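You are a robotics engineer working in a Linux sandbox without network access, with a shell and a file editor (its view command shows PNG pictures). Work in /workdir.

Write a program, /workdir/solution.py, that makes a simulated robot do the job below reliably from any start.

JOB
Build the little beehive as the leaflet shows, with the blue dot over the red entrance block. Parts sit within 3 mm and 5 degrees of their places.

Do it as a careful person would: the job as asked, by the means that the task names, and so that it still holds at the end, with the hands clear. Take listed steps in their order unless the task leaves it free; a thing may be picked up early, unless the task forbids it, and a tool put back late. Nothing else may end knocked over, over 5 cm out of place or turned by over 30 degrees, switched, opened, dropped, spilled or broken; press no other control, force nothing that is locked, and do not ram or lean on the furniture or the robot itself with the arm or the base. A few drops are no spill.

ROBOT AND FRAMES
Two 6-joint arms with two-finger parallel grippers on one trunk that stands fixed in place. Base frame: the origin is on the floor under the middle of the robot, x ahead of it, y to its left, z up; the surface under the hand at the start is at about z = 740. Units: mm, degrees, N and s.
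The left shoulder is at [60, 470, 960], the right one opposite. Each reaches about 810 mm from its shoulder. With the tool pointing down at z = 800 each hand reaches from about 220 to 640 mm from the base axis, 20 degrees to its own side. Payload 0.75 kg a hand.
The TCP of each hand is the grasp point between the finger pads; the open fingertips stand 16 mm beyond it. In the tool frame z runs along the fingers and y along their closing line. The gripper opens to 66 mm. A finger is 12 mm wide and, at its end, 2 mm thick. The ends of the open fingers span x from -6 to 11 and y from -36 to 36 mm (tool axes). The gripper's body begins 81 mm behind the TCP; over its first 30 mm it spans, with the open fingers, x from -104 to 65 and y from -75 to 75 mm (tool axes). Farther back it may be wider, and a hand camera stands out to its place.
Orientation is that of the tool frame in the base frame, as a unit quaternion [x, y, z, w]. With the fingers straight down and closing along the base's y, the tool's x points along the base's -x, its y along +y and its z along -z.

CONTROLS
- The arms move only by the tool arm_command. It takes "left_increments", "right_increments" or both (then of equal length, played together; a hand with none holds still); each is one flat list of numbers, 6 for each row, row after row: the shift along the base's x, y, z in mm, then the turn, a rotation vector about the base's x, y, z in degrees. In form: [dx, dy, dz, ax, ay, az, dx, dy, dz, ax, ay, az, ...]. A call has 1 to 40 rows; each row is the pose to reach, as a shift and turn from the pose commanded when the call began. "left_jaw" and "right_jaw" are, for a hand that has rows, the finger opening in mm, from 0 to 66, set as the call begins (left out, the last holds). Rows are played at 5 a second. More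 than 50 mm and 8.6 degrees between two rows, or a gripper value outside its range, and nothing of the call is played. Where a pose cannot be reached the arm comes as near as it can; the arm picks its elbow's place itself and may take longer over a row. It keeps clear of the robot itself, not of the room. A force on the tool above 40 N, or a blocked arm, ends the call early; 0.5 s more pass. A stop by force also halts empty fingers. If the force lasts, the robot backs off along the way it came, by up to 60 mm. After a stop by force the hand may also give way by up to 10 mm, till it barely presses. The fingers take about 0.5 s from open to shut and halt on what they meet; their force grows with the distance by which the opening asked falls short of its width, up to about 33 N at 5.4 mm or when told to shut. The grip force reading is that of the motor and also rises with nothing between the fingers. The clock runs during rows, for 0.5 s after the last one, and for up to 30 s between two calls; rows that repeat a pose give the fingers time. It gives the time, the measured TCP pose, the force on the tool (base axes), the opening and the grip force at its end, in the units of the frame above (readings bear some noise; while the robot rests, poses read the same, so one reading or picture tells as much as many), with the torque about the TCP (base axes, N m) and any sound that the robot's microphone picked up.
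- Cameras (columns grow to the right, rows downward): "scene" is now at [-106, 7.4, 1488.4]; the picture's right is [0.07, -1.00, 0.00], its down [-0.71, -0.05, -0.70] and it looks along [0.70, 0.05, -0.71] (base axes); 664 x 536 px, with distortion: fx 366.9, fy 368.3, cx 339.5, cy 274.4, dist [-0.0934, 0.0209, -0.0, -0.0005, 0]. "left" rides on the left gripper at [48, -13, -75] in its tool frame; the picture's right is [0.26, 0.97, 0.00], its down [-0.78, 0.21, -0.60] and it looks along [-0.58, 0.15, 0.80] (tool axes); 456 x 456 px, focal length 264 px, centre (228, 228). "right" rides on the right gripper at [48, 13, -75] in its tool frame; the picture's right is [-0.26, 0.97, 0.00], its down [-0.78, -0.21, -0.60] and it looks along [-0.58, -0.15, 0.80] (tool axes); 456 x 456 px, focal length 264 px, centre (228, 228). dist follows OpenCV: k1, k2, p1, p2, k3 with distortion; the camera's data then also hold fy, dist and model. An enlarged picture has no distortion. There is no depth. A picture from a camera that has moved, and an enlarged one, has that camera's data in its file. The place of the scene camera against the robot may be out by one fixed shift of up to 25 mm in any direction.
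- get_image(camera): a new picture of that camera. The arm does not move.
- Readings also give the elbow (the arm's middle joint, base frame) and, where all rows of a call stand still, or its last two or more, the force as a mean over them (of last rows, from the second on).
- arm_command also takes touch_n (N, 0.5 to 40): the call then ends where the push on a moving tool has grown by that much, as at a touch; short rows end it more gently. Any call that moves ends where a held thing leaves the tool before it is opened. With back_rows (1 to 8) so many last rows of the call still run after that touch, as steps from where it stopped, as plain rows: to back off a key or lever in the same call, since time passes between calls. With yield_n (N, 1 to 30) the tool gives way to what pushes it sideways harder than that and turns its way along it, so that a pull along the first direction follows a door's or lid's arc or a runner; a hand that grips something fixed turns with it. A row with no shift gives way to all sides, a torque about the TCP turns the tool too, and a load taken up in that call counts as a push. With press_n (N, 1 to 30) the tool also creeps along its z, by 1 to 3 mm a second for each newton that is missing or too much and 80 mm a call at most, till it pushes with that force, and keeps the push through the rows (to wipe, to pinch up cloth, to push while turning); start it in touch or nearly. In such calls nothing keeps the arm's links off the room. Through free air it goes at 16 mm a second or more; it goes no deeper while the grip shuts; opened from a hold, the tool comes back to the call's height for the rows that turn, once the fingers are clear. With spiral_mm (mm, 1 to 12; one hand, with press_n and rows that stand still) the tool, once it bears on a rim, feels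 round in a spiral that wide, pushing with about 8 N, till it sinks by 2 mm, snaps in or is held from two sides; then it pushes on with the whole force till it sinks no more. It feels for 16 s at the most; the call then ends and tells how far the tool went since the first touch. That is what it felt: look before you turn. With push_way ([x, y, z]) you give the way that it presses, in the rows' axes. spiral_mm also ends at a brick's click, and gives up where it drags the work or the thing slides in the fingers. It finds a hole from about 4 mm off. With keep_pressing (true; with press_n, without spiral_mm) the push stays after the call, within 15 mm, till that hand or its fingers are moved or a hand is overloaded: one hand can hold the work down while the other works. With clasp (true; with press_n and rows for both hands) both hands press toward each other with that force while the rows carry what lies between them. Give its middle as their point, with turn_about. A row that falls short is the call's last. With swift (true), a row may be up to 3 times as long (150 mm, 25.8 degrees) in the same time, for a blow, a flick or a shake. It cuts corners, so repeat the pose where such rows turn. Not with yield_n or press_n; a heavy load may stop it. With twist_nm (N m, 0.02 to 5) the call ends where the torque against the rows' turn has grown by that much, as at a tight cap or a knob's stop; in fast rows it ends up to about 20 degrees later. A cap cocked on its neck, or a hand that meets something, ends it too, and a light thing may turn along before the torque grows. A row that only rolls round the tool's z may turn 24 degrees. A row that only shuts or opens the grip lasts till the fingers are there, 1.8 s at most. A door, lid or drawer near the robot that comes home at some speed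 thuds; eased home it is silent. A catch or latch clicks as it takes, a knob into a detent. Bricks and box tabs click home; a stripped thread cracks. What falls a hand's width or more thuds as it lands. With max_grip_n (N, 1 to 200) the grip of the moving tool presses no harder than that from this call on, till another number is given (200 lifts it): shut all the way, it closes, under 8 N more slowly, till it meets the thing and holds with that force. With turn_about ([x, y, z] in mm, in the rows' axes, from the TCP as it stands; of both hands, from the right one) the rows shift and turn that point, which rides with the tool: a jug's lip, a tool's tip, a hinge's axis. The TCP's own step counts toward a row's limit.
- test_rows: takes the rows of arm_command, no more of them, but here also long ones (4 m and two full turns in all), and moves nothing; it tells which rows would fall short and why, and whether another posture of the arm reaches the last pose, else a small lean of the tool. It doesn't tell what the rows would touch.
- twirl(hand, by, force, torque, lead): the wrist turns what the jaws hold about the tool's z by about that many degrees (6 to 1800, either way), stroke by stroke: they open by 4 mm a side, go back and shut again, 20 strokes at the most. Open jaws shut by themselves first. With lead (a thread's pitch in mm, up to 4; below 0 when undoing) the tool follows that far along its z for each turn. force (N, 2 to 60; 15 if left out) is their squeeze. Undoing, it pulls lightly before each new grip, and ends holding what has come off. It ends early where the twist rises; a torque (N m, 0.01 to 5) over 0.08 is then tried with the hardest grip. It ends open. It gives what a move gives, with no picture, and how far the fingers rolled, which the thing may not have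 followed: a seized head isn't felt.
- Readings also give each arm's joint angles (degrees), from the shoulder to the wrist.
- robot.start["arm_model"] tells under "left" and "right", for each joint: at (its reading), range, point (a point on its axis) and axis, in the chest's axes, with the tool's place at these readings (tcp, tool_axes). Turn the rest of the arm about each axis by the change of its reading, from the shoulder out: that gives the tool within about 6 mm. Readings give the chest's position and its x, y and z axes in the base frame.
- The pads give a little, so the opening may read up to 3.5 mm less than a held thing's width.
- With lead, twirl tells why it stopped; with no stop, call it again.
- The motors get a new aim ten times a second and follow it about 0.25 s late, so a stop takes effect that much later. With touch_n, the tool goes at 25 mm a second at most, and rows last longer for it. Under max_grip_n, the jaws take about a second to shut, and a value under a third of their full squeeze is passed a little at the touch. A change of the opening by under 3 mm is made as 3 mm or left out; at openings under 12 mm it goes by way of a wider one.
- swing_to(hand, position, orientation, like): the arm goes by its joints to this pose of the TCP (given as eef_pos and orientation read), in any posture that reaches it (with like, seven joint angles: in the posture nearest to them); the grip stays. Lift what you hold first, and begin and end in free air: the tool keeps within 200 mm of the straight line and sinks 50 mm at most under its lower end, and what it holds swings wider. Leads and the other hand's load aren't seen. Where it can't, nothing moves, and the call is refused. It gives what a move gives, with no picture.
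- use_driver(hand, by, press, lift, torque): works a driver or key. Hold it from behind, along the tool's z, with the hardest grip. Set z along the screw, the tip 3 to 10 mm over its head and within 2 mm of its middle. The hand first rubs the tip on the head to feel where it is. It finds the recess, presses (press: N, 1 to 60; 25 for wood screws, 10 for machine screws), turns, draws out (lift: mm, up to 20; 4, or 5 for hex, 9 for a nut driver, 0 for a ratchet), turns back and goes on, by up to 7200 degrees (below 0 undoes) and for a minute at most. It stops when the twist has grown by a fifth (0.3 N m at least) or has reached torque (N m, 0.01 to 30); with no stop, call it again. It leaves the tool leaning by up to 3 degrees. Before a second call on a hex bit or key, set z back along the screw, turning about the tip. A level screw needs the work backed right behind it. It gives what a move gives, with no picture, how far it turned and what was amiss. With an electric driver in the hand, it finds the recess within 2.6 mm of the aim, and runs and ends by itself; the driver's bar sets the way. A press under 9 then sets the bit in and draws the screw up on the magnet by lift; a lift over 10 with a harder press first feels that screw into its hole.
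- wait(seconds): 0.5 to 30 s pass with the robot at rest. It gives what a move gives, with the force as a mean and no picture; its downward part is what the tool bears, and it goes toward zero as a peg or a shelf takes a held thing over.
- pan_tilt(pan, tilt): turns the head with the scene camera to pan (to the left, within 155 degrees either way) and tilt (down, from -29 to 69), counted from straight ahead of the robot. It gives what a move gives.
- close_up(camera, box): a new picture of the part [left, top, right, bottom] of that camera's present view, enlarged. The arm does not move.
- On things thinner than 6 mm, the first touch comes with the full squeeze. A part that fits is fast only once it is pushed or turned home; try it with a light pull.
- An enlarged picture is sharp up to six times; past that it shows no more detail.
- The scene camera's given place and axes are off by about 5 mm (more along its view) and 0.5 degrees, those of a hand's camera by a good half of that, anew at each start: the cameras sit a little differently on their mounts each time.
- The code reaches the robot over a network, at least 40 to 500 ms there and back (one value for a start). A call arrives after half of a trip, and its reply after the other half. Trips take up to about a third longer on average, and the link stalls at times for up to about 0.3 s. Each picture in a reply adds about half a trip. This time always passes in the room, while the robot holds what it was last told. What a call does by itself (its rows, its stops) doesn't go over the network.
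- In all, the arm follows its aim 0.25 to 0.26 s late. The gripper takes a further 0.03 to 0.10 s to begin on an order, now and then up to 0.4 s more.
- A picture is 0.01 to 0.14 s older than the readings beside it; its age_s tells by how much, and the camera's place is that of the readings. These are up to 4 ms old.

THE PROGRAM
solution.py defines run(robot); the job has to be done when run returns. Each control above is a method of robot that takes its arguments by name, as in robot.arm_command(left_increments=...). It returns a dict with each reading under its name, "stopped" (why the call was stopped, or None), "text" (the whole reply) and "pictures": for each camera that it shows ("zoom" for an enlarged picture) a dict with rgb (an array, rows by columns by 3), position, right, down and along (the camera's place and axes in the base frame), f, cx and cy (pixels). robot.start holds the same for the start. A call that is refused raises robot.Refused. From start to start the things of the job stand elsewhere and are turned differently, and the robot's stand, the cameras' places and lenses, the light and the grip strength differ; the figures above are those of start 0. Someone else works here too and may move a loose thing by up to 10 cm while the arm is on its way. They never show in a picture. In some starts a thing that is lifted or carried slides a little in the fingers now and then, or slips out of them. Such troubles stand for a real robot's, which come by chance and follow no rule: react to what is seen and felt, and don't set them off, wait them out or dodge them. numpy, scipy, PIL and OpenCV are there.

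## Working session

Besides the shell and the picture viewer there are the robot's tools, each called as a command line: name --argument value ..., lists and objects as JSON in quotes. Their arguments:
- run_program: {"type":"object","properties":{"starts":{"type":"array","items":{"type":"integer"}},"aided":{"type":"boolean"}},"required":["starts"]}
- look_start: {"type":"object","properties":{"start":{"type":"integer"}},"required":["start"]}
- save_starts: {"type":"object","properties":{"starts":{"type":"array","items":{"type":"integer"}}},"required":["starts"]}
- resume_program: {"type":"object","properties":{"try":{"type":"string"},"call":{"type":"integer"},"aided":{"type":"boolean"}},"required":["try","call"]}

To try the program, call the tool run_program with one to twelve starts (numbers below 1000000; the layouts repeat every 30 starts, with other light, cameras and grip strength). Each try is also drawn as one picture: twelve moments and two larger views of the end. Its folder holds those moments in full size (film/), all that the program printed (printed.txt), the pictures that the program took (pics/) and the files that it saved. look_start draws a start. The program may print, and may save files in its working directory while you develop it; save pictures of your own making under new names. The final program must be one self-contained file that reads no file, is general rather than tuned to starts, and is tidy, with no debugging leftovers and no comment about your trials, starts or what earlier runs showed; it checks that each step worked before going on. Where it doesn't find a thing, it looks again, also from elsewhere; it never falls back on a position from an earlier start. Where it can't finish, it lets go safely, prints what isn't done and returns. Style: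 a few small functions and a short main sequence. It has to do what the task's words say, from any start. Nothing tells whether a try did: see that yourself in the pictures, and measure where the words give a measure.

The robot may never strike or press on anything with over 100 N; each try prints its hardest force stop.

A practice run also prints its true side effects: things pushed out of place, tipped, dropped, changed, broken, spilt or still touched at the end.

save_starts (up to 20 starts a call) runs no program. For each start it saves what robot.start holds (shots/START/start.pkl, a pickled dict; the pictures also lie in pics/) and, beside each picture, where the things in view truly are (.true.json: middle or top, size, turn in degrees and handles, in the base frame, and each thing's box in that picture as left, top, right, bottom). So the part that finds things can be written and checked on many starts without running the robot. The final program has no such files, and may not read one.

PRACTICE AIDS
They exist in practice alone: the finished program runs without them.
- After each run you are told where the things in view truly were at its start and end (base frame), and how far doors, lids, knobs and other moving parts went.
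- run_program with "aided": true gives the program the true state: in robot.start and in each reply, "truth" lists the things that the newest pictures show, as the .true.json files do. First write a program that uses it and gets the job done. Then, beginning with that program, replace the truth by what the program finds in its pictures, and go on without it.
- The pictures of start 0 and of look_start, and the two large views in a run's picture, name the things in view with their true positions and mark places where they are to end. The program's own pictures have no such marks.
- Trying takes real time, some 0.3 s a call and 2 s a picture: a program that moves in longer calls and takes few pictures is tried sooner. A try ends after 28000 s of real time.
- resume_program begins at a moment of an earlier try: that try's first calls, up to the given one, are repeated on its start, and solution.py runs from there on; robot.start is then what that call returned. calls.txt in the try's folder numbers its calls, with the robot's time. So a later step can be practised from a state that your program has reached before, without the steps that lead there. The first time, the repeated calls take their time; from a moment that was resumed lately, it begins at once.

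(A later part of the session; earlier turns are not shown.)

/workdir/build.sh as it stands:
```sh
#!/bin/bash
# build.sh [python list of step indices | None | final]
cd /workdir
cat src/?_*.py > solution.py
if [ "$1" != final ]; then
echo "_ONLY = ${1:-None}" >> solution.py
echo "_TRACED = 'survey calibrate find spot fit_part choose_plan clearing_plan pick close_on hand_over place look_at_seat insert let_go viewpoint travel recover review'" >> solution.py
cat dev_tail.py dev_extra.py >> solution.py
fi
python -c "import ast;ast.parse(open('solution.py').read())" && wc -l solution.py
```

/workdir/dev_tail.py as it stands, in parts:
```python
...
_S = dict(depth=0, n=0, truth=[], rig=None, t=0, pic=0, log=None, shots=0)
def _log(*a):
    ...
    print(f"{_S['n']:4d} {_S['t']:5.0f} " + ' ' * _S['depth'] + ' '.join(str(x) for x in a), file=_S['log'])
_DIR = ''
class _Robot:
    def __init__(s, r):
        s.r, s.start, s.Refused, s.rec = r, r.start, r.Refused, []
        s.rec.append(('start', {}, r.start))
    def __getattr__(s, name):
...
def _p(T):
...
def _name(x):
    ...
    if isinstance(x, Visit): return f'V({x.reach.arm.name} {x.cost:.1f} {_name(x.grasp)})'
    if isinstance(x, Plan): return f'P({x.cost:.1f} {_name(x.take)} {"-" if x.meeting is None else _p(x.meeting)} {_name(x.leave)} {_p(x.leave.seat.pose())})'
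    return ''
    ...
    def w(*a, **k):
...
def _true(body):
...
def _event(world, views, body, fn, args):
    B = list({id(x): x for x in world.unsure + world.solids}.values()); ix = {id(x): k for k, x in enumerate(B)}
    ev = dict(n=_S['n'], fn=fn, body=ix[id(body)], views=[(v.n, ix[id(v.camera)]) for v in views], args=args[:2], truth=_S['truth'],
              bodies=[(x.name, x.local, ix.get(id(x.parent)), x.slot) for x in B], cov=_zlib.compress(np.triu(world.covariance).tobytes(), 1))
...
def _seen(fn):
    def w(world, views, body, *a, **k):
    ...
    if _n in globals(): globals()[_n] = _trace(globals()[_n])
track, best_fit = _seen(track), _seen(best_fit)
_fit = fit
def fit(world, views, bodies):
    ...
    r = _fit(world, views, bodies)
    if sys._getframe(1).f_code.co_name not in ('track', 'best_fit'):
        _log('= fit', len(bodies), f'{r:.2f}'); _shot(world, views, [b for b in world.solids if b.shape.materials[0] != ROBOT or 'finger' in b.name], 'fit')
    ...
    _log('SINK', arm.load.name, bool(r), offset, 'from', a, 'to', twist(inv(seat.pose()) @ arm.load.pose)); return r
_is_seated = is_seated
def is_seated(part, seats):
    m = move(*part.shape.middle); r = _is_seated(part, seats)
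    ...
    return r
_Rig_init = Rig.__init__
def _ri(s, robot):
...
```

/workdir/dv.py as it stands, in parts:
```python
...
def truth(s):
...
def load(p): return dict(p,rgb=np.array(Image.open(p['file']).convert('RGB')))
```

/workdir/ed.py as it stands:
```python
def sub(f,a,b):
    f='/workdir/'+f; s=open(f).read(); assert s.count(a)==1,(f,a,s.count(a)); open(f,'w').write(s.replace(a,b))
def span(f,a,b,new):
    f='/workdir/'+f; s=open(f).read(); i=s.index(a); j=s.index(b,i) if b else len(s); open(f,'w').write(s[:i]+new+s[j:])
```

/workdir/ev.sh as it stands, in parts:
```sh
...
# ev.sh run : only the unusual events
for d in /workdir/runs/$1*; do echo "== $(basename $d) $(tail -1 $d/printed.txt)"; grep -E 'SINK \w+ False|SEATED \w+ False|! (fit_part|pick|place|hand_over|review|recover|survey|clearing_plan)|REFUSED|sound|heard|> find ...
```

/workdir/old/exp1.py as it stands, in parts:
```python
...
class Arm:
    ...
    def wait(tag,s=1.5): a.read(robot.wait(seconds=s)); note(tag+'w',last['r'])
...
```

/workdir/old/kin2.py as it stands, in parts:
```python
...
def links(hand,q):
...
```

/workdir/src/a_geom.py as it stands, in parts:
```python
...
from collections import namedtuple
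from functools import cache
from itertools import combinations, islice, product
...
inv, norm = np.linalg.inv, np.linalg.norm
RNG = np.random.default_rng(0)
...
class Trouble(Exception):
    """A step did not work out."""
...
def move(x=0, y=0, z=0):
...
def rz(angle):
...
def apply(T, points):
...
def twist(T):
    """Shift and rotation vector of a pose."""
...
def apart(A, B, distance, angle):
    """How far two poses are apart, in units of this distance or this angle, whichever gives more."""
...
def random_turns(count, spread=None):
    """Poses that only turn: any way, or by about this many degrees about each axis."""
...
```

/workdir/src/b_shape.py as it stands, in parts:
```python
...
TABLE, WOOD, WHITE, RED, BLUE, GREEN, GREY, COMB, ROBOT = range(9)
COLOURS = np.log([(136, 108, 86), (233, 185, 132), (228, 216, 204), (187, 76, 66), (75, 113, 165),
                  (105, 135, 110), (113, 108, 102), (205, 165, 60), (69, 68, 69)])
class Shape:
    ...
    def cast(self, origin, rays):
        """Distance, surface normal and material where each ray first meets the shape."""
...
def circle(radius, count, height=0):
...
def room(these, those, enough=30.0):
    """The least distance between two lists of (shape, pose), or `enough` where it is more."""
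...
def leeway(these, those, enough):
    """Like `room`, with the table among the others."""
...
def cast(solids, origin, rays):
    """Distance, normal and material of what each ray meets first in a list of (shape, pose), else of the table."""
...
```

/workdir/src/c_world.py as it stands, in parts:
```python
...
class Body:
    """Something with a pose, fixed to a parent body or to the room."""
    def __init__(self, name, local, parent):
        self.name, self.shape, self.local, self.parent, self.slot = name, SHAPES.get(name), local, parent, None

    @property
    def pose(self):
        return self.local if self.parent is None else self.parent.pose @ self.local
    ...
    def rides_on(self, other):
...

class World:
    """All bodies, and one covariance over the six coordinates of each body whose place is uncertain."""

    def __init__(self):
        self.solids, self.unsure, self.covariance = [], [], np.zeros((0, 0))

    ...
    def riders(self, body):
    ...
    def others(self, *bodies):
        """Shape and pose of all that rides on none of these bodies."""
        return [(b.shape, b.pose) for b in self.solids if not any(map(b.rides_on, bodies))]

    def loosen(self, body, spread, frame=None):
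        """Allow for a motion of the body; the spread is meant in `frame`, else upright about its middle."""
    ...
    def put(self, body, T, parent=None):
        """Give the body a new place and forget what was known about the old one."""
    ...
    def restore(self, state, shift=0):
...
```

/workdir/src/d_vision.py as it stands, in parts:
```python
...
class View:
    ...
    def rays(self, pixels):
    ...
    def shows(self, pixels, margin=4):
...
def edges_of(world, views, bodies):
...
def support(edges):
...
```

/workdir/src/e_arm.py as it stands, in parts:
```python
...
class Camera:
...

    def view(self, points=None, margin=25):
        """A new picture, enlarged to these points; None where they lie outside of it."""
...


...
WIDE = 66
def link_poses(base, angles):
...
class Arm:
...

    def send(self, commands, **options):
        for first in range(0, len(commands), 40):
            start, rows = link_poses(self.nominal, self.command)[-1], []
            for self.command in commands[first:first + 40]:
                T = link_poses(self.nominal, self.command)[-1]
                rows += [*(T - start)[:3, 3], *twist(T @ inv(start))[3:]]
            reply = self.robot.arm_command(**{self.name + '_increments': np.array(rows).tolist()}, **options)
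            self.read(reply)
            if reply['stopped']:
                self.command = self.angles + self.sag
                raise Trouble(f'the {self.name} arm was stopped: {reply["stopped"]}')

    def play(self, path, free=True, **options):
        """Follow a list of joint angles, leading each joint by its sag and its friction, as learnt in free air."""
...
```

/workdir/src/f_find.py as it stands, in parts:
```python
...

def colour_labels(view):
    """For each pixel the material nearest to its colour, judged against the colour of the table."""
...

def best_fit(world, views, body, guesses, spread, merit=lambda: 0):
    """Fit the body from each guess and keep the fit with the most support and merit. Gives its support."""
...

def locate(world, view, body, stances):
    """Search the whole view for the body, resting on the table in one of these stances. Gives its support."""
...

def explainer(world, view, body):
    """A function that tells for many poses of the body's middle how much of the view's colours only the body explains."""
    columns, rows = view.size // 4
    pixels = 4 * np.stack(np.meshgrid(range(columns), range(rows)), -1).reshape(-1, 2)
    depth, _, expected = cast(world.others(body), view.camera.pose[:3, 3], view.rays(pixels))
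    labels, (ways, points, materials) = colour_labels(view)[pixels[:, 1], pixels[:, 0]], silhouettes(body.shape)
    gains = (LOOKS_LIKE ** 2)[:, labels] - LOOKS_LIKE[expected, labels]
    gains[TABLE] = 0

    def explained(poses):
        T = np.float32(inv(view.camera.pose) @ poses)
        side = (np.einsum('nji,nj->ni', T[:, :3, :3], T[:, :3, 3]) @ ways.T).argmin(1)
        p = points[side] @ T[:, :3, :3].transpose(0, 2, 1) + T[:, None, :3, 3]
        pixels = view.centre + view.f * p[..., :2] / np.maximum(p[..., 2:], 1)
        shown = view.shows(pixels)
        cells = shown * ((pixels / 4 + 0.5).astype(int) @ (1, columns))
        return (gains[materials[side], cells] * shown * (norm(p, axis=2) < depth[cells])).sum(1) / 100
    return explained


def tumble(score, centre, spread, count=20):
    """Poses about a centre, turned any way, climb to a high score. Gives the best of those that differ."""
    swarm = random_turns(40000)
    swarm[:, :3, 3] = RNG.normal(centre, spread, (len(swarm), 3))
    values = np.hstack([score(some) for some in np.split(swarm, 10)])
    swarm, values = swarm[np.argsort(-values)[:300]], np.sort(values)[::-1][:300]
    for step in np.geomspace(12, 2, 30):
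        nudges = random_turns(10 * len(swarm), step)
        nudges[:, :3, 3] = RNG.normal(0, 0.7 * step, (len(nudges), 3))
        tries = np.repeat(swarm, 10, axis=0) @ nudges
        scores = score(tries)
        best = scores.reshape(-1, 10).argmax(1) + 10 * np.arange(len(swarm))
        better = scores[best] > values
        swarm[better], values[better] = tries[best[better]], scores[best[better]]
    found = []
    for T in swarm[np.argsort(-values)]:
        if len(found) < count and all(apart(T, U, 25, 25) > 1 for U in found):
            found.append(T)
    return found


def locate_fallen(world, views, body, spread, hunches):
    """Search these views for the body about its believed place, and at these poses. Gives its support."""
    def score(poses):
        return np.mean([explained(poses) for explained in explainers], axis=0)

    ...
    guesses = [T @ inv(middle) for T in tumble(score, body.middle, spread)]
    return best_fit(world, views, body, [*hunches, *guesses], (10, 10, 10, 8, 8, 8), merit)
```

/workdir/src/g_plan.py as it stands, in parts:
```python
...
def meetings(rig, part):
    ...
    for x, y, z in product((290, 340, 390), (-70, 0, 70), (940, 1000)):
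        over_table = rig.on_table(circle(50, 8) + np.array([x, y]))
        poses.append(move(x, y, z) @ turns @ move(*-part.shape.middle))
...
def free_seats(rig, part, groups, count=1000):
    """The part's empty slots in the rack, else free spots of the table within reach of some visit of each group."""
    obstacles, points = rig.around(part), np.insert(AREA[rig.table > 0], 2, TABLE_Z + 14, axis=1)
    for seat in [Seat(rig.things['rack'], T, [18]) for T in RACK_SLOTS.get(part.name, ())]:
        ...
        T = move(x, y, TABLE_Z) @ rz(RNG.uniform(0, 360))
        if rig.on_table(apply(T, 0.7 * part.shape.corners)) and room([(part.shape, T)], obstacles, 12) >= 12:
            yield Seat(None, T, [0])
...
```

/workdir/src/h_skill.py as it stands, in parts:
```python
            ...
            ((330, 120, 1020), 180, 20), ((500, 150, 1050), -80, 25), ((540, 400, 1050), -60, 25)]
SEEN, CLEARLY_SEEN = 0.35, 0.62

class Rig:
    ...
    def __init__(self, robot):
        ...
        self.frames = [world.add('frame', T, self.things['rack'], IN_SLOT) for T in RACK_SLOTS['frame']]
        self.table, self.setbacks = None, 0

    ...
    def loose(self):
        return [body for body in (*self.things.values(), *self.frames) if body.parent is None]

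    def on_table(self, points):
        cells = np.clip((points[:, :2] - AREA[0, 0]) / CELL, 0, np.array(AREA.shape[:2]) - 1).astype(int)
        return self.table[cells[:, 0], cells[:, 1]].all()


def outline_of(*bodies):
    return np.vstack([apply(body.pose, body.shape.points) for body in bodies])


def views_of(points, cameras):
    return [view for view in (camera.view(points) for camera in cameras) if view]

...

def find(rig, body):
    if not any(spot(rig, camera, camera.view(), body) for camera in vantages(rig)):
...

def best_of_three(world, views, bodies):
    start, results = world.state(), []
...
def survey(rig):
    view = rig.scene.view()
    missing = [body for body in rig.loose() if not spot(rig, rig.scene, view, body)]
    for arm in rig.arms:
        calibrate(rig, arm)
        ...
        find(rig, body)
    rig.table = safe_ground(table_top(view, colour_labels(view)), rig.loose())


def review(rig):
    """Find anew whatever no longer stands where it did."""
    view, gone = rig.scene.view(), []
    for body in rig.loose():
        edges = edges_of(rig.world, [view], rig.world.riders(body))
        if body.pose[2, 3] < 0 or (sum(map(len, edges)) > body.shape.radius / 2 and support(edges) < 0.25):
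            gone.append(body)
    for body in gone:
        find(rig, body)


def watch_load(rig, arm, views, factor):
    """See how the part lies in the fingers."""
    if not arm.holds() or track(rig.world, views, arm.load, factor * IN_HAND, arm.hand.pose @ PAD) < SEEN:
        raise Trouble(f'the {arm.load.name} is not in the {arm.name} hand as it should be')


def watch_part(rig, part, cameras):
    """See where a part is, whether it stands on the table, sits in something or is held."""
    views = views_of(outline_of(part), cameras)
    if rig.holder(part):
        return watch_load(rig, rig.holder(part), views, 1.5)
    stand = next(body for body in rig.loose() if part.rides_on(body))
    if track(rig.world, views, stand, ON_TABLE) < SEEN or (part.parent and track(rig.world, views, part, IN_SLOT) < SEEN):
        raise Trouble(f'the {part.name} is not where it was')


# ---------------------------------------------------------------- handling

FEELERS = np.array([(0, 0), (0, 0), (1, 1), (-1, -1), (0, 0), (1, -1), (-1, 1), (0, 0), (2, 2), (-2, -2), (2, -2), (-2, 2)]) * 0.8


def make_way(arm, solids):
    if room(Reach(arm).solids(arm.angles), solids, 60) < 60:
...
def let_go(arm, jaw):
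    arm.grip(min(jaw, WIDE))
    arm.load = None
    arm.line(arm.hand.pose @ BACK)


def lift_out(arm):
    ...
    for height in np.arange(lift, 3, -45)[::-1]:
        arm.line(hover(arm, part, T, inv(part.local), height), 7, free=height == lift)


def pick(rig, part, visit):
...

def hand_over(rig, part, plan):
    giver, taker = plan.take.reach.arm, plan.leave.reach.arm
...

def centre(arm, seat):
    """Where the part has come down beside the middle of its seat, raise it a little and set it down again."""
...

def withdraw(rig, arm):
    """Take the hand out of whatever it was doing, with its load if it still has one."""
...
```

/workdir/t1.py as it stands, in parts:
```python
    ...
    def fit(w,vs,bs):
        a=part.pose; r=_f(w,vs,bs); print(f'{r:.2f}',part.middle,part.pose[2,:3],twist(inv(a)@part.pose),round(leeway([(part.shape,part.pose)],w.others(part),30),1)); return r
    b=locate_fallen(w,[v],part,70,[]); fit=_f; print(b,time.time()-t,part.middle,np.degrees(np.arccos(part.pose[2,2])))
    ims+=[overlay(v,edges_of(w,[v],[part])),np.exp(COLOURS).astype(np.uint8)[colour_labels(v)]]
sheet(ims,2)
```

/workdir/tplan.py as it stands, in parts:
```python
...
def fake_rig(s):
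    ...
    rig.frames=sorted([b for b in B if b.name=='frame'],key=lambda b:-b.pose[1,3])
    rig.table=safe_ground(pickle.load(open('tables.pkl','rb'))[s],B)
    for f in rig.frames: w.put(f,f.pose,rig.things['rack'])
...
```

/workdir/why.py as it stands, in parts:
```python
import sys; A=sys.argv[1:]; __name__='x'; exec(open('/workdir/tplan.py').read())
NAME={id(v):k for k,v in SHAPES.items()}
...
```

View /workdir/pics/a.png

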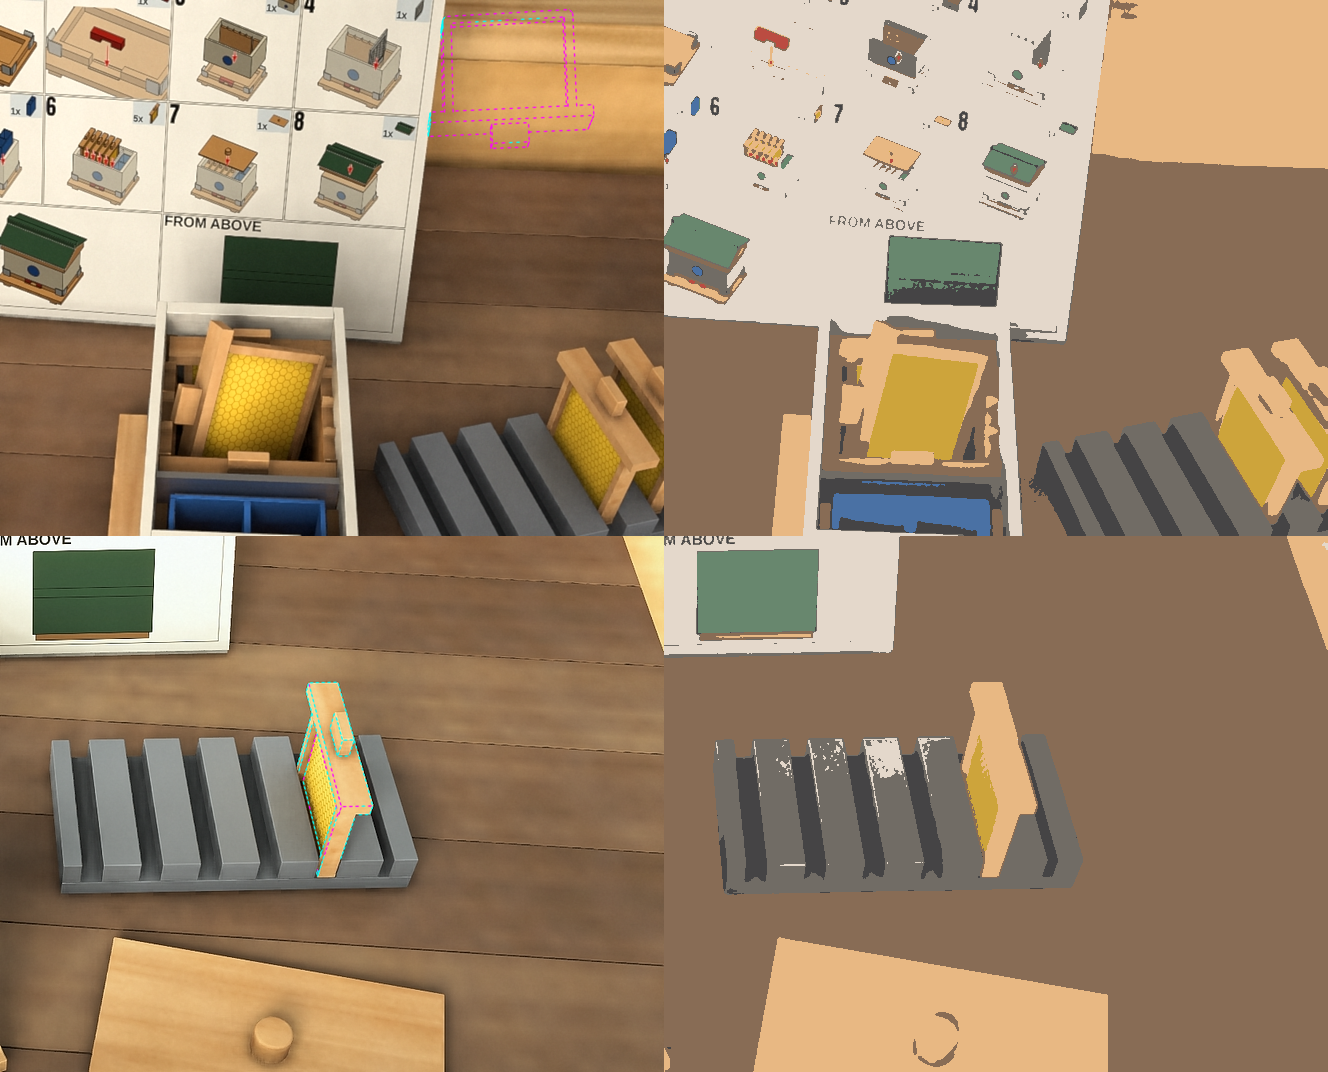

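```bash
cd /workdir; python - <<'EOF'
from ed import *
F='src/f_find.py'
sub(F,'''def colour_labels(view):''','''def within(cells, points):
    """Which of the points lie over these cells of the area."""
    i, j = np.clip((points[:, :2] - AREA[0, 0]) / CELL, 0, np.array(cells.shape) - 1).astype(int).T
    return cells[i, j] > 0


def colour_labels(view):''')
span(F,'def explainer','def locate_fallen','''def explainer(world, view, body):
    """A function that tells for many poses of the body's middle how much of the view's colours only the body explains."""
    (columns, rows), eye = view.size // 4, view.camera.pose[:3, 3]
    grid = 4 * np.stack(np.meshgrid(range(columns), range(rows)), -1).reshape(-1, 2)
    depth, _, expected = cast(world.others(body), eye, view.rays(grid))
    labels, (ways, points, materials) = colour_labels(view)[grid[:, 1], grid[:, 0]], silhouettes(body.shape)
    beyond = (expected == TABLE) & ~within(world.table, eye + depth[:, None] * view.rays(grid))
    gains = (LOOKS_LIKE ** 2)[:, labels] - np.where(beyond, 1, LOOKS_LIKE[expected, labels])
    gains[TABLE], size = 0, norm(body.middle - eye) ** 2 / 100

    def explained(poses):
        T = np.float32(inv(view.camera.pose) @ poses)
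        side = (np.einsum('nji,nj->ni', T[:, :3, :3], T[:, :3, 3]) @ ways.T).argmin(1)
        p = points[side] @ T[:, :3, :3].transpose(0, 2, 1) + T[:, None, :3, 3]
        pixels = view.centre + view.f * p[..., :2] / np.maximum(p[..., 2:], 1)
        shown = view.shows(pixels)
        cells = shown * ((pixels / 4 + 0.5).astype(int) @ (1, columns))
        shown &= norm(p, axis=2) < depth[cells]
        return (gains[materials[side], cells] * shown).sum(1) * size / (T[:, :3, 3] ** 2).sum(1)
    return explained


def tumble(score, centre, spread, count=500):
    """Poses about a centre, turned any way, climb to a high score. Gives the best of those that differ."""
    swarm, values, found = random_turns(count), np.full(count, -np.inf), []
    swarm[:, :3, 3] = RNG.normal(centre, spread, (count, 3))
    for step in np.geomspace(40, 2, 45):
        nudges = random_turns(10 * count, step)
        nudges[:, :3, 3] = RNG.normal(0, 0.6 * step, (len(nudges), 3))
        tries = np.repeat(swarm, 10, axis=0) @ nudges
        scores = score(tries) - 0.01 * (norm(tries[:, :3, 3] - centre, axis=1) / spread) ** 2
        best = scores.reshape(-1, 10).argmax(1) + 10 * np.arange(count)
        better = scores[best] > values
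        swarm[better], values[better] = tries[best[better]], scores[best[better]]
    for T in swarm[np.argsort(-values)]:
        if len(found) < 30 and all(apart(T, U, 25, 25) > 1 for U in found):
            found.append(T)
    return found


''')
sub('src/c_world.py',"        self.solids, self.unsure, self.covariance = [], [], np.zeros((0, 0))","        self.solids, self.unsure, self.covariance, self.table = [], [], np.zeros((0, 0)), None")
H='src/h_skill.py'
span(H,'''
    def on_table(self''','''

def outline_of''','')
sub(H,"self.table, self.setbacks = None, 0","self.ground, self.setbacks = None, 0")
sub(H,'''    view = rig.scene.view()
    missing''','''    view = rig.scene.view()
    rig.world.table = table_top(view, colour_labels(view))
    missing''')
sub(H,"rig.table = safe_ground(table_top(view, colour_labels(view)), rig.loose())","rig.ground = safe_ground(rig.world.table, rig.loose())")
G='src/g_plan.py'
sub(G,"rig.on_table(circle(50, 8) + np.array([x, y]))","within(rig.world.table, circle(65, 8) + np.array([x, y])).all()")
sub(G,"rig.on_table(apply(T, 0.7 * part.shape.corners))","within(rig.ground, apply(T, 0.7 * part.shape.corners)).all()")
sub(G,"AREA[rig.table > 0]","AREA[rig.ground > 0]")
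sub('tplan.py',"rig.table=safe_ground(pickle.load(open('tables.pkl','rb'))[s],B)","w.table=pickle.load(open('tables.pkl','rb'))[s]; rig.ground=safe_ground(w.table,B)")
span('rp.py',"    rig.table=","    rig.ev,","    w.table=pickle.load(open('/workdir/tables.pkl','rb'))[s]; rig.ground=safe_ground(w.table,[Body(n,T,None) for n,T in truth(s)])\n")
sub('t1.py',"r=_f(w,vs,bs); print(","r=_f(w,vs,bs); r>.45 and print(")
sub('t1.py',",np.exp(COLOURS).astype(np.uint8)[colour_labels(v)]]","]")
EOF
python t1.py
```

```text
0.18465908959625035 10.618633270263672 [ 434.18 -123.68 1121.89] 18.271466299494808
0.73 [ 560.87 -187.34  791.69] [0.01 0.02 1.  ] [ 5.52 14.73  8.31 13.57 -4.78 -0.8 ] -6.0
0.73 [ 560.39 -187.24  792.06] [-0.01 -0.03  1.  ] [ -5.16 -14.62  -5.93  -4.85  -0.09   0.05] -5.9
0.60 [ 550.75 -184.31  800.56] [0.   0.01 1.  ] [  7.57  17.12 -12.9    1.94  -0.66  -0.61] -3.1
0.62 [ 567.2  -189.41  786.92] [-0.01 -0.03  1.  ] [ -9.49 -15.66  17.06 -13.62  11.65   2.13] -7.3
0.73 [ 559.55 -186.88  793.09] [0.01 0.02 1.  ] [  1.49 -11.29  -1.6  -12.27   0.34  -3.62] -6.0
0.45 [ 499.48 -169.01  854.89] [-0.13  0.94  0.32] [  1.24 -15.24   1.11 -12.83  -4.1   -4.16] 27.5
0.730403542076126 9.276368618011475 [ 560.87 -187.34  791.69] 1.3904783260949145
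```

View /workdir/pics/a.png

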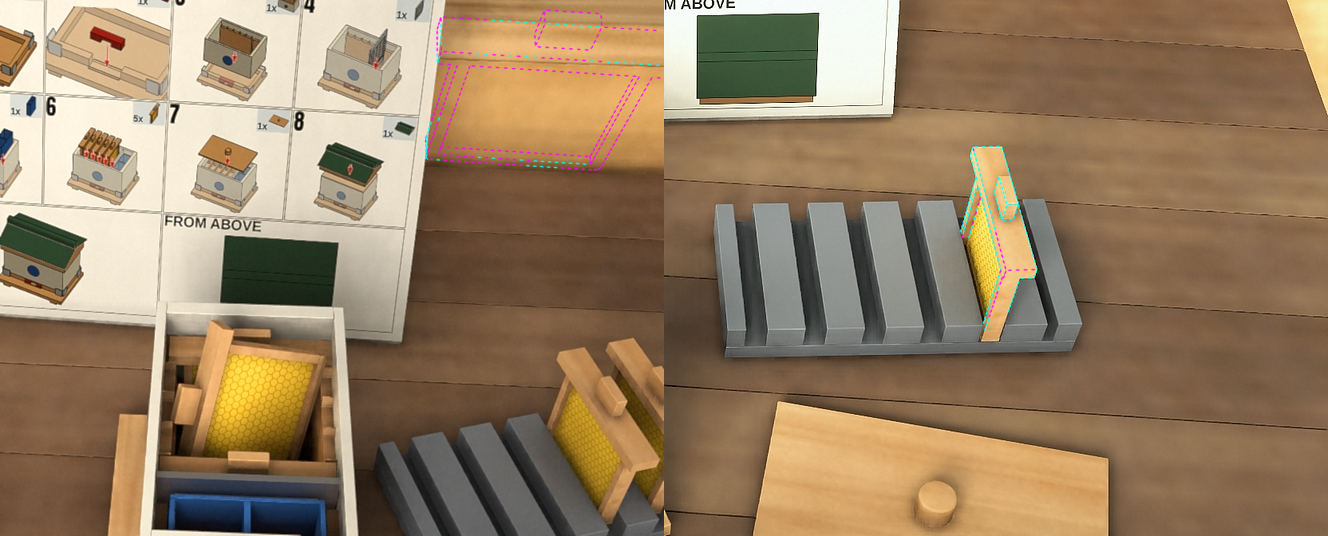

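```bash
cd /workdir; python - <<'EOF'
from ed import *
F='src/f_find.py'
sub(F,'''    i, j = np.clip((points[:, :2] - AREA[0, 0]) / CELL, 0, np.array(cells.shape) - 1).astype(int).T
    return cells[i, j] > 0
''','''    i, j = np.clip((points[:, :2] - AREA[0, 0]) / CELL + 1, 0, np.array(cells.shape) + 1).astype(int).T
    return np.pad(cells, 1)[i, j] > 0
''')
sub('t1.py',"r>.45","r>.33")
EOF
python t1.py
```

```text
0.39 [422.16   8.11 887.77] [ 0.68  0.66 -0.32] [-0.23  0.23  7.75  2.74 -9.8  10.68] -4.1
0.47 [438.22   8.15 875.14] [-0.49 -0.79  0.38] [12.12  3.52 -0.69  1.87 -6.39 -2.31] -2.1
0.46 [447.04   7.2  863.17] [ 0.66  0.67 -0.34] [  7.63   2.58   6.28   2.31 -12.59  -0.16] -3.9
0.35 [467.34  12.04 848.3 ] [-0.41 -0.85  0.33] [ 14.64   1.79  12.66  -1.19 -19.83   2.32] -4.1
0.36 [451.96   7.84 859.11] [-0.64 -0.72 -0.27] [-2.68 -3.46  6.97 -5.31  9.4  11.26] -3.3
0.42 [465.91   7.15 845.72] [0.63 0.73 0.27] [-14.78   2.1   -3.22   6.58   3.81  -0.99] -3.9
0.37 [422.18   1.68 908.5 ] [-0.26  0.42  0.87] [ 5.15  4.14 -0.42  0.26 -5.82  3.56] -3.3
0.53 [420.03  10.64 893.12] [0.43 0.79 0.44] [-3.69 -0.85  1.65 -1.73  1.34 -5.36] -4.1
0.38 [455.89 -14.46 854.93] [-0.61  0.79 -0.09] [-4.18  2.64  1.74  0.46  1.56 -1.52] -3.8
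0.56 [448.    -4.58 865.17] [ 0.38 -0.83 -0.41] [-4.47  5.06  2.67  1.56  0.04  0.51] -3.8
0.48 [453.39   0.45 853.73] [-0.35 -0.51 -0.79] [ 6.04  5.31  1.84  4.37 -4.68 -8.1 ] -4.0
0.33 [436.15   7.38 895.76] [ 0.96 -0.1   0.27] [  7.94 -13.83   4.15  -3.    -8.37 -11.22] -3.6
0.36 [444.85  -8.74 864.16] [ 0.66 -0.73  0.2 ] [-4.74  2.67 -2.22  5.78  4.89 -3.81] -3.6
0.35 [481.28  -1.84 850.99] [-0.33  0.43  0.84] [ 7.88  1.47 -3.89  3.98  1.25  9.07] -5.8
0.5603030239186716 10.347471952438354 [448.    -4.58 865.17] 114.22790533430135
0.40 [ 521.09 -174.92  836.9 ] [-0.1   0.01  1.  ] [ 0.38 -0.37  3.93  1.26 -1.06 -0.49] 15.4
0.70 [ 552.23 -184.86  799.49] [0.   0.01 1.  ] [ 2.95  9.99 -5.69  1.84  0.35 -0.59] -4.3
0.71 [ 552.55 -185.05  799.1 ] [-0.01 -0.01  1.  ] [ -6.01 -16.02  -5.74  -4.76   1.32   0.8 ] -4.9
0.73 [ 560.51 -187.24  792.07] [-0.01 -0.02  1.  ] [-1.03 -5.14  3.29 -4.77  0.48  1.04] -6.0
0.47 [ 526.59 -176.95  825.02] [ 0.14 -0.94  0.33] [-2.24 -4.11 -2.37 -0.93  1.73 -1.58] -1.8
0.73 [ 561.4  -187.45  791.23] [0.01 0.02 1.  ] [ 5.23  4.24  4.82  5.09 -4.75  1.08] -6.0
0.39 [ 555.29 -185.19  784.65] [ 0.11 -0.06 -0.99] [ 4.17  2.09 -6.94  3.67 -1.99  3.85] -7.1
0.56 [ 561.28 -188.81  791.05] [-0.04 -0.1   0.99] [-7.91 15.    6.04 20.24  6.31  6.11] -8.0
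0.46 [ 503.36 -170.15  851.76] [ 0.13 -0.93  0.33] [ -0.59 -10.7    3.85  -2.93   0.55  -2.8 ] 24.1
0.43 [ 551.67 -184.34  791.75] [ 0.13 -0.94  0.31] [-2.13  9.21 -4.24  0.73  0.25 -3.84] -7.9
0.42 [ 553.2  -184.87  772.51] [-0. -1.  0.] [-5.66 15.79 -6.67  9.78  2.94 -1.61] -24.0
0.35 [ 496.92 -167.57  867.46] [0.1  0.2  0.97] [ 2.18  9.25 -1.55  1.33 -0.56 -0.15] 30
0.38 [ 526.98 -182.83  818.97] [0.14 0.31 0.94] [  2.32 -15.65   5.82 -11.75   1.2    9.58] -5.0
0.66 [ 575.08 -191.15  778.99] [-0.01 -0.04  1.  ] [-13.55   1.76  14.62   4.17  13.27   1.75] -13.7
0.41 [ 503.19 -169.07  857.25] [-0.12  0.35  0.93] [ 2.18  0.41  2.39 -0.88  0.58  0.77] 21.6
0.35 [ 499.96 -167.35  863.21] [-0.11 -0.12  0.99] [ 0.2  -4.38  6.29  6.87  0.54  2.86] 30
0.34 [ 558.68 -191.95  773.97] [-0.03  0.41  0.91] [  7.1  -10.36  -0.39  -3.59  -1.53   2.2 ] -30.8
0.45 [ 500.08 -169.28  853.94] [-0.13  0.93  0.34] [ -3.83 -11.12   9.38 -14.77   1.18  -3.3 ] 26.2
0.42 [ 536.46 -184.31  811.65] [-0.09 -0.24  0.97] [-6.65 13.78 -0.25 12.62  4.12  0.29] -4.4
0.34 [ 557.28 -186.31  764.38] [-0.14  0.34 -0.93] [ 1.45  2.51  8.94  0.41 -2.18  0.19] -29.8
0.35 [ 457.09 -156.85  900.33] [0.14 0.01 0.99] [ 3.19  5.96 -1.76  1.27 -2.73  4.57] 30
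0.44 [ 543.78 -181.95  792.9 ] [-0.08  0.98  0.18] [-1.99 -6.97 -6.56 -5.55  3.34 -1.03] -6.0
0.7054693402802502 9.428322792053223 [ 552.55 -185.05  799.1 ] 0.9065365773301266
```

View /workdir/pics/a.png

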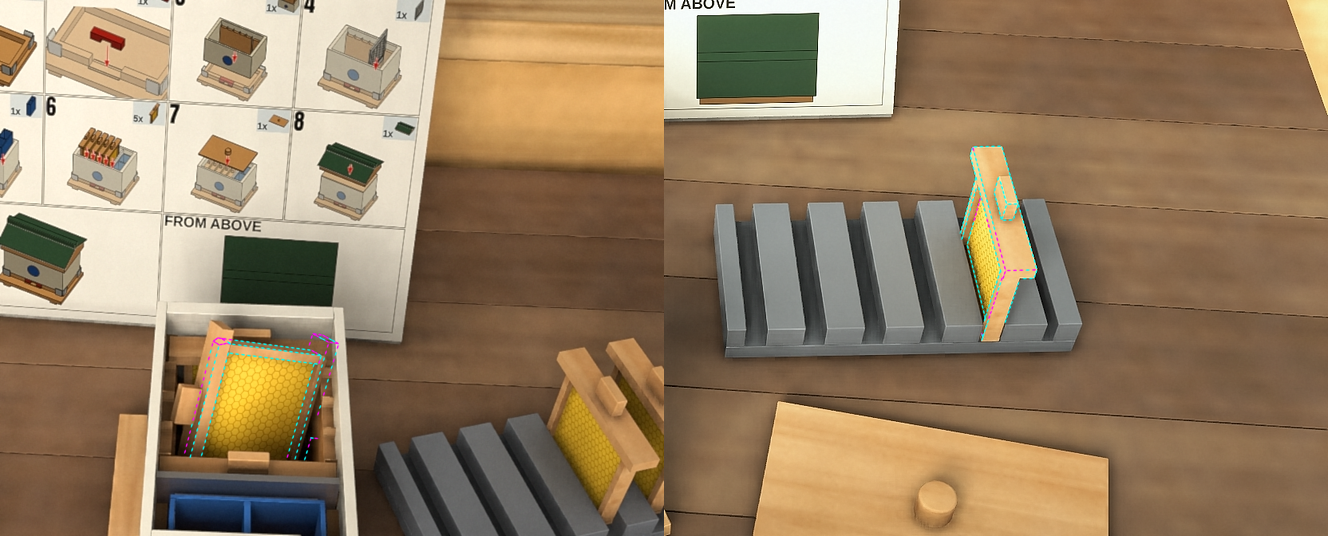

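```bash
cd /workdir; python - <<'EOF'
from ed import *
F='src/f_find.py'
span(F,'def best_fit','def locate(','''def fits_from(world, views, body, guesses, spread, merit):
    """Fit the body from each guess. Gives support, pose and state of each fit, those with most support and merit first."""
    start, results = world.state(), []
    for T in guesses:
        world.put(body, T, body.parent)
        world.loosen(body, spread)
        borne = fit(world, views, world.riders(body))
        results.append((borne + merit(), borne, body.pose, world.state()))
        world.restore(start)
    return [result[1:] for result in sorted(results, key=lambda result: -result[0])] + [(0, body.pose, start)]


def best_fit(world, views, body, guesses, spread, merit=lambda: 0):
    borne, _, state = fits_from(world, views, body, guesses, spread, merit)[0]
    world.restore(state)
    return borne


''')
sub(F,'''    return best_fit(world, views, body, [*hunches, *guesses], (10, 10, 10, 8, 8, 8), merit)
''','''    best = [T for _, T, _ in fits_from(world, views, body, hunches + guesses, np.full(6, 9), merit)[:8]]
    turned = [best[0] @ middle @ pose(turn=turn) @ inv(middle) for turn in Rotation.create_group('O').as_rotvec(degrees=True)]
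    return best_fit(world, views, body, hunches + best + turned, np.full(6, 5), merit)
''')
sub('src/c_world.py','''local, parent, None

''','''local, parent, None
        self.lost = self.fell = False

''')
E='src/e_arm.py'
span(E,'    def send(self','    def play(self','''    def send(self, commands, **options):
        for first in range(0, len(commands), 40):
            start, *poses = [link_poses(self.nominal, angles)[-1] for angles in [self.command] + commands[first:first + 40]]
            rows = np.ravel([(*(T - start)[:3, 3], *twist(T @ inv(start))[3:]) for T in poses])
            reply = self.robot.arm_command(**{self.name + '_increments': rows.tolist()}, **options)
            self.read(reply)
            self.command = self.angles + self.sag if reply['stopped'] else commands[first:first + 40][-1]
            if reply['stopped'] or (self.load and not self.holds()):
                raise Trouble(f'the {self.name} arm: {reply["stopped"] or "its load is gone"}')

''')
H='src/h_skill.py'
span(H,'def find(rig, body)','def best_of_three','''def find_standing(rig, body):
    return any(spot(rig, camera, camera.view(), body) for camera in vantages(rig))


def find_fallen(rig, part):
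    """Look for a part that may lie any way up: with the scene camera, then closer and with the hands' cameras too."""
    world, start, hunch = rig.world, rig.world.state(), part.pose
    free, cameras = [arm for arm in rig.arms if not arm.load], [rig.scene, *[arm.camera for arm in rig.arms]]
    for spread in (70, 150):
        for arm in free:
            retire(arm)
        locate_fallen(world, views_of(outline_of(part), cameras[:1], 2 * spread), part, spread, [hunch])
        for _ in range(2):
            for arm in free:
                travel(arm, viewpoint(rig, arm, outline_of(part)))
                open_wide(arm)
            borne = locate_fallen(world, views_of(outline_of(part), cameras, spread), part, spread / 2, [hunch, part.pose])
            if borne > WELL_SEEN and abs(leeway([(part.shape, part.pose)], world.others(part), 30)) < 3.5:
                if not part.parent and room([(part.shape, part.pose)], solids_of(world.riders(rig.things['floor']))) < 3:
                    world.put(part, part.pose, rig.things['floor'])
                return True
        world.restore(start)
    return False


def find(rig, body):
    searches = [find_standing] * (body.name not in RACK_SLOTS and not rig.holder(body))
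    searches.insert(not (body.fell or rig.setbacks), find_fallen)
    hunch, parent = body.pose, rig.holder(body) and body.parent
    for search in searches if body.name in HOLDS and hunch[2, 3] > 0 else [find_standing]:
        rig.world.put(body, hunch, parent)
        if search(rig, body):
            body.lost = False
            return
    rig.world.put(body, hunch, parent)
    raise Trouble(f'the {body.name} is nowhere to be seen')


''')
sub(H,"SEEN, CLEARLY_SEEN = 0.35, 0.62","SEEN, WELL_SEEN, CLEARLY_SEEN = 0.35, 0.5, 0.62")
sub(H,'''def views_of(points, cameras):
    return [view for view in (camera.view(points) for camera in cameras) if view]''','''def views_of(points, cameras, margin=25):
    return [view for view in (camera.view(points, margin) for camera in cameras) if view]''')
sub(E,"def view(self, points=None, margin=25):","def view(self, points=None, margin=0):")
sub('src/c_world.py','''        return [(b.shape, b.pose) for b in self.solids if not any(map(b.rides_on, bodies))]''','''        return solids_of(b for b in self.solids if not any(map(b.rides_on, bodies)))''')
sub('src/c_world.py','''class World:''','''def solids_of(bodies):
    return [(body.shape, body.pose) for body in bodies]


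class World:''')
sub(F,"return np.mean([explained(poses) for explained in explainers], axis=0)","return sum((explained(poses) / len(views) for explained in explainers), np.zeros(len(poses)))")
span(H,'def review(rig)','# ---------------------------------------------------------------- handling','''def review(rig):
    """Find anew whatever was lost or no longer stands where it did."""
    view = rig.scene.view()
    for body in rig.loose():
        edges = edges_of(rig.world, [view], rig.world.riders(body))
        body.lost |= sum(map(len, edges)) > body.shape.radius / 2 and support(edges) < 0.25
    for body in sorted(rig.world.solids, key=attrgetter('fell')):
        if body.lost:
            find(rig, body)


def follow(world, views, body, spread, frame=None):
    if track(world, views, body, spread, frame) < SEEN:
        body.lost = True
        raise Trouble(f'the {body.name} is not where it was')


def watch_load(arm, views, factor):
    """See how the part lies in the fingers."""
    follow(arm.world, views, arm.load, factor * IN_HAND, arm.hand.pose @ PAD)


def watch_part(rig, part, cameras):
    """See where a part is, whether it stands on the table, sits in something or is held."""
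    views = views_of(outline_of(part), cameras)
    if rig.holder(part):
        return watch_load(rig.holder(part), views, 1.5)
    follow(rig.world, views, next(body for body in rig.loose() if part.rides_on(body)), ON_TABLE)
    if part.parent or part.fell:
        follow(rig.world, views, part, IN_SLOT)


''')
sub(H,'''    arm.grip(min(jaw, WIDE))
    arm.load = None
''','''    arm.load = None
    arm.grip(min(jaw, WIDE))
''')
sub(H,'''free=height == lift)
''','''free=height == lift)
    arm.settle(hover(arm, part, T, inv(part.local), max(lift, 0)), 5)
''')
span(H,'def hand_over','def centre','''def hand_over(rig, part, meeting, visit):
    giver, taker = rig.holder(part), visit.reach.arm
    angles = Reach(giver).angles(meeting @ inv(part.local))
    make_way(taker, Reach(giver).solids(angles))
    travel(giver, angles)
    watch_part(rig, part, [giver.camera, rig.scene])
    close_on(rig, taker, part, visit.grasp, min(visit.grasp.width + max(PLAYS), WIDE))
    let_go(giver, giver.opening + 14)


def look_at_seat(rig, arm, seat, factor):
    """See with all three cameras how the held part stands to its seat."""
    lower = apply(seat.pose(max(0, seat.height(arm.load) - 50)), arm.load.shape.points)
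    views = views_of(np.vstack([outline_of(arm.load), lower]), [arm.camera, rig.other(arm).camera, rig.scene])
    if seat.on:
        follow(rig.world, views, rig.stand_of(seat.on), 0.5 * ON_TABLE)
    watch_load(arm, views, factor)


def sink(arm, seat, offset):
    """Lower the part in short steps, aiming deeper where it rubs, till it catches or is home. Tells whether it is home."""
    lag, height = 0, seat.height(arm.load)
    while True:
        gate = max(g for g in (*seat.gates, -np.inf) if g < height + 1.5)
        goal = max(gate - 5 if height < gate + 8 else max(gate + 4, height - 16), -1.5)
        arm.line(move(z=-lag) @ seat.aim(arm, goal, offset), 3.5, free=False)
        height = seat.height(arm.load)
        lag = max(0, lag + height - goal)
        if (goal < 0 and height < 2) or lag > (3 if abs(height - gate) < 2 else 12):
            return height < 2


''')
sub(H,"next(body for body in rig.loose() if part.rides_on(body))","rig.stand_of(part)")
sub(H,''' if body.parent is None]
''',''' if body.parent is None]

    def stand_of(self, part):
        return next(body for body in self.loose() if part.rides_on(body))
''')
span(H,'def withdraw',None,'''def fallen(rig, part):
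    """Where the part would come to rest if it fell straight down."""
    T, obstacles = part.pose, rig.around(part)
    while leeway([(part.shape, move(z=-3) @ T)], obstacles, 0) > -2:
        T = move(z=-3) @ T
    return T


def withdraw(rig, arm):
    """Take the hand out of whatever it was doing, with its load if it still has one."""
    if arm.load:
        return lift_out(arm)
    if room(fingers_at(arm.hand.pose, arm.opening), rig.world.others(arm.links[0]), 40) < 40:
        let_go(arm, max(arm.opening + LEAST_PLAY, 14))
    retire(arm)


def recover(rig):
    for arm in rig.arms:
        arm.read(arm.robot.wait(seconds=0.5))
        if arm.load and not arm.holds():
            rig.world.put(arm.load, fallen(rig, arm.load))
            arm.load.lost = arm.load.fell = True
            arm.load = None
    for arm in sorted(rig.arms, key=lambda arm: arm.load is not None):
        withdraw(rig, arm)


''')
I='src/i_main.py'
span(I,'def is_seated',None,'''class Step:
    """One of some like parts is to sit on another body; all but the box may face either way."""

    def __init__(self, parts, on, local, gates):
        self.parts, self.fitted, self.tries = parts, None, 0
        self.seats = [Seat(on, local @ rz(turn), gates) for turn in ([0] if parts[0].name == 'box' else [0, 180])]

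    def misfit(self, part):
        middle = move(*part.shape.middle)
        return min(apart(seat.pose() @ middle, part.pose @ middle, 3, 4.6) for seat in self.seats)

    def is_done(self):
        limit = 1.5 if self.fitted else min(0.72 + 0.05 * self.tries, 1)
        self.fitted = next((part for part in self.parts if self.misfit(part) < limit and not part.lost), None)
        return self.fitted is not None


def leaflet_steps(rig):
    things = {name: [body] for name, body in rig.things.items()}
    floor, box = rig.things['floor'], rig.things['box']
    return [Step(things['block'], floor, move(0, -57.5, 23.8), [16]),
            Step(things['box'], floor, move(z=39.7), [12]),
            Step(things['screen'], box, move(50, 0, -16), [108, 83]),
            Step(things['feeder'], box, move(74.5, 0, -16), [126, 100]),
            *[Step(rig.frames, box, move(x, 0, 5.8), [26, 7]) for x in (-80, 32, -52, 4, -24)],
            Step(things['board'], box, move(z=105), [5]),
            Step(things['roof'], box, move(z=95), [20])]


def handiest(rig, parts, seats):
    """Of some like parts the one to take next, and the plan for it."""
    options = []
    strays = sorted((part for part in parts if part.parent is not rig.things['rack']), key=lambda part: not rig.holder(part))
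    for part in strays[:1] or parts:
        if all(plan.cost > 5.5 for _, plan in options):
            options += [(part, plan) for plan in [choose_plan(rig, part, seats)] if plan]
    return min(options, key=lambda option: option[1].cost) if options else clearing_plan(rig, part, seats)


def carry(rig, part, plan):
    if not rig.holder(part):
        pick(rig, part, plan.take)
    for meeting, visit in plan.passes:
        hand_over(rig, part, meeting, visit)
    place(rig, part, plan.leave)


def free_hands(rig, but=()):
    """Set down what the hands hold, unless it is one of these parts."""
    for arm in rig.arms:
        if arm.load and arm.load not in but:
            carry(rig, *handiest(rig, [arm.load], list(islice(free_seats(rig, arm.load, []), 10))))


def build(rig, steps):
    """Work on the first step that is not done, till none is left or one has been tried too often."""
    step, shaken = steps[0], False
    while step.tries < 9:
        try:
            if shaken:
                recover(rig)
            review(rig)
            left = [step for step in steps if not step.is_done()]
            if not left:
                return
            step, rig.setbacks = left[0], max(0, left[0].tries - 2)
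            parts = [part for part in step.parts if all(part is not other.fitted for other in steps)]
            free_hands(rig, parts)
            carry(rig, *handiest(rig, parts, step.seats))
            shaken = False
        except rig.troubles as trouble:
            print(f'Setback: {trouble}.')
            shaken = True
        step.tries += 1


def run(robot):
    rig = Rig(robot)
    steps = leaflet_steps(rig)
    try:
        survey(rig)
        build(rig, steps)
    except rig.troubles as trouble:
        print(f'Giving up: {trouble}.')
    for tidy in (recover, free_hands, recover):
        with suppress(*rig.troubles):
            tidy(rig)
    left = [step.parts[0].name for step in steps if not step.is_done()]
    print(f'Not in place: {", ".join(left)}.' if left else 'The hive is built.')
''')
sub(H,"self.ground, self.setbacks = None, 0","self.ground, self.setbacks, self.troubles = None, 0, (Trouble, robot.Refused)")
sub('src/a_geom.py',"from functools","from contextlib import suppress\nfrom functools")
D='dev_tail.py'
span(D,'_is_seated = is_seated','_Rig_init =','''_carry = carry
def carry(rig, part, plan):
    _carry(rig, part, plan); m = move(*part.shape.middle); t = twist(inv(plan.leave.seat.pose() @ m) @ part.pose @ m)
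    _log('SEATED', part.name, bool(max(norm(t[:3]) / 2.3, norm(t[3:]) / 3.5) < 1) if plan.leave.seat.on else 'aside', t, _true(part))
''')
sub(D,"""{"-" if x.meeting is None else _p(x.meeting)} {_name(x.leave)}""","""{" ".join(_p(m) + _name(v) for m, v in x.passes) or _name(x.leave)}""")
sub(D,"track, best_fit = _seen(track), _seen(best_fit)","track, best_fit, locate_fallen = _seen(track), _seen(best_fit), _seen(locate_fallen)")
sub(D,"not in ('track', 'best_fit')","not in ('track', 'fits_from')")
sub(D,"truth=_S['truth'],","truth=_S['truth'], table=world.table if fn == 'locate_fallen' else None,")
sub(D,"_DIR = ''","""_DIR = ''
_print = print
def print(*a, **k):
    if 'file' not in k and str(a[0]).startswith('Setback'): return _log('SETBACK', *a)
    _print(*a, **k)""")
sub('build.sh',"find spot fit_part","find find_fallen spot")
sub('ev.sh',"! (fit_part|pick|place|hand_over|review|recover|survey|clearing_plan)|REFUSED|sound|heard|> find|stopped|left the","SETBACK|Traceback|DROP|REFUSED|sound|heard|> find |= locate_fallen")
sub('ev.sh',"$(tail -1 $d/printed.txt)","$(tail -2 $d/printed.txt | tr '\\n' ' ')")
EOF
cat > dev_drops.py <<'EOF'
_DROPS = dict(block=(1, 45), box=(0, 50), screen=(0, 90), feeder=(0, 50), frame=(1, 110), board=(0, 45), roof=(0, 60))
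_pick, _send = pick, Arm.send
def pick(rig, part, visit):
    r = _S.setdefault('rnd', np.random.default_rng(int(abs(rig.things['leaflet'].pose[1, 3]) * 1e4)))
    chance, rows = _DROPS[part.name]
    _S['fuse'] = r.integers(5, rows) if not part.fell and r.random() < chance else 10 ** 9
    _pick(rig, part, visit)
def _sd(s, commands, **k):
    if s.load and not k:
        if _S['fuse'] < len(commands):
            n, _S['fuse'] = _S['fuse'], 10 ** 9
            _send(s, commands[:n + 1]); load, s.load = s.load, None
            _log('DROP', load.name, _p(load.pose))
            _send(s, commands[n:n + 1] * 3, **{s.name + '_jaw': min(66, s.opening + 14)}); _send(s, commands[n:n + 1] * 3, **{s.name + '_jaw': 0.0})
            s.load = load; raise Trouble('practice drop')
        _S['fuse'] -= len(commands)
    _send(s, commands, **k)
Arm.send = _sd
EOF
cp dev_drops.py dev_extra.py; ./build.sh final; python undef.py; ./build.sh "[0,1,4,5,6,7,8]"; grep -n "self.command = self.angles" src/e_arm.py; grep -n "stopped" runs/013_start46/calls.txt | cut -c1-300
```

```text
1712 solution.py
undefined {}
unused ['run']
1876 solution.py
141:            self.command = self.angles + self.sag if reply['stopped'] else commands[first:first + 40][-1]
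```

```bash
cd /workdir; sed -i 's/r>.33/r>.57/' t1.py; python t1.py | head -14
```

```text
0.67 [442.59   9.81 871.22] [-0.41 -0.82  0.4 ] [ 6.9   0.31 -2.74 -0.56 -1.06 -4.02] -0.7
0.71 [464.65   9.32 851.26] [-0.4  -0.85  0.35] [-4.83 -1.08  1.62  0.91 -0.9  -2.74] -4.1
0.60 [422.85  10.68 889.68] [-0.4  -0.82  0.41] [ 2.8  -0.36 -2.   -1.61  0.11 -1.82] -3.9
0.57 [421.17  10.66 891.9 ] [0.42 0.8  0.43] [-0.73  0.08 -0.49  0.4  -0.01 -0.48] -3.6
0.6745083905488902 14.849714040756226 [442.59   9.81 871.22] 66.6144111195551
0.73 [ 562.18 -187.76  790.43] [0.01 0.03 1.  ] [ 3.59 15.83  9.03 13.89 -3.27 -1.76] -6.0
0.70 [ 552.22 -184.87  799.48] [-0.01 -0.01  1.  ] [ -5.29 -11.58  -7.36  -4.69   1.55   1.28] -4.4
0.70 [ 551.82 -184.79  799.72] [0.   0.01 1.  ] [ 4.68 13.69 -2.28  1.85 -0.41  0.1 ] -4.1
0.72 [ 563.84 -188.16  789.16] [-0.01 -0.03  1.  ] [-9.76  5.96  5.95  4.44  9.71 -0.76] -6.0
0.72 [ 555.63 -185.95  796.46] [-0.01 -0.02  1.  ] [-1.74 -3.59 -3.06 -0.4   0.32  0.2 ] -6.0
0.72 [ 555.31 -185.87  796.75] [0.01 0.02 1.  ] [ 1.83  3.74 -3.01  0.48 -0.41  0.21] -6.0
0.73 [ 561.82 -187.62  790.97] [0.01 0.03 1.  ] [-0.15 -0.33  0.55 -0.01 -0.04 -0.02] -6.0
0.72 [ 563.11 -187.99  789.85] [-0.01 -0.03  1.  ] [ 0.19  0.7   0.71  0.02  0.08 -0.01] -6.0
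0.72 [ 555.26 -185.83  796.82] [0.01 0.02 1.  ] [ 1.54  3.2  -2.7   0.36 -0.28  0.16] -6.0
```

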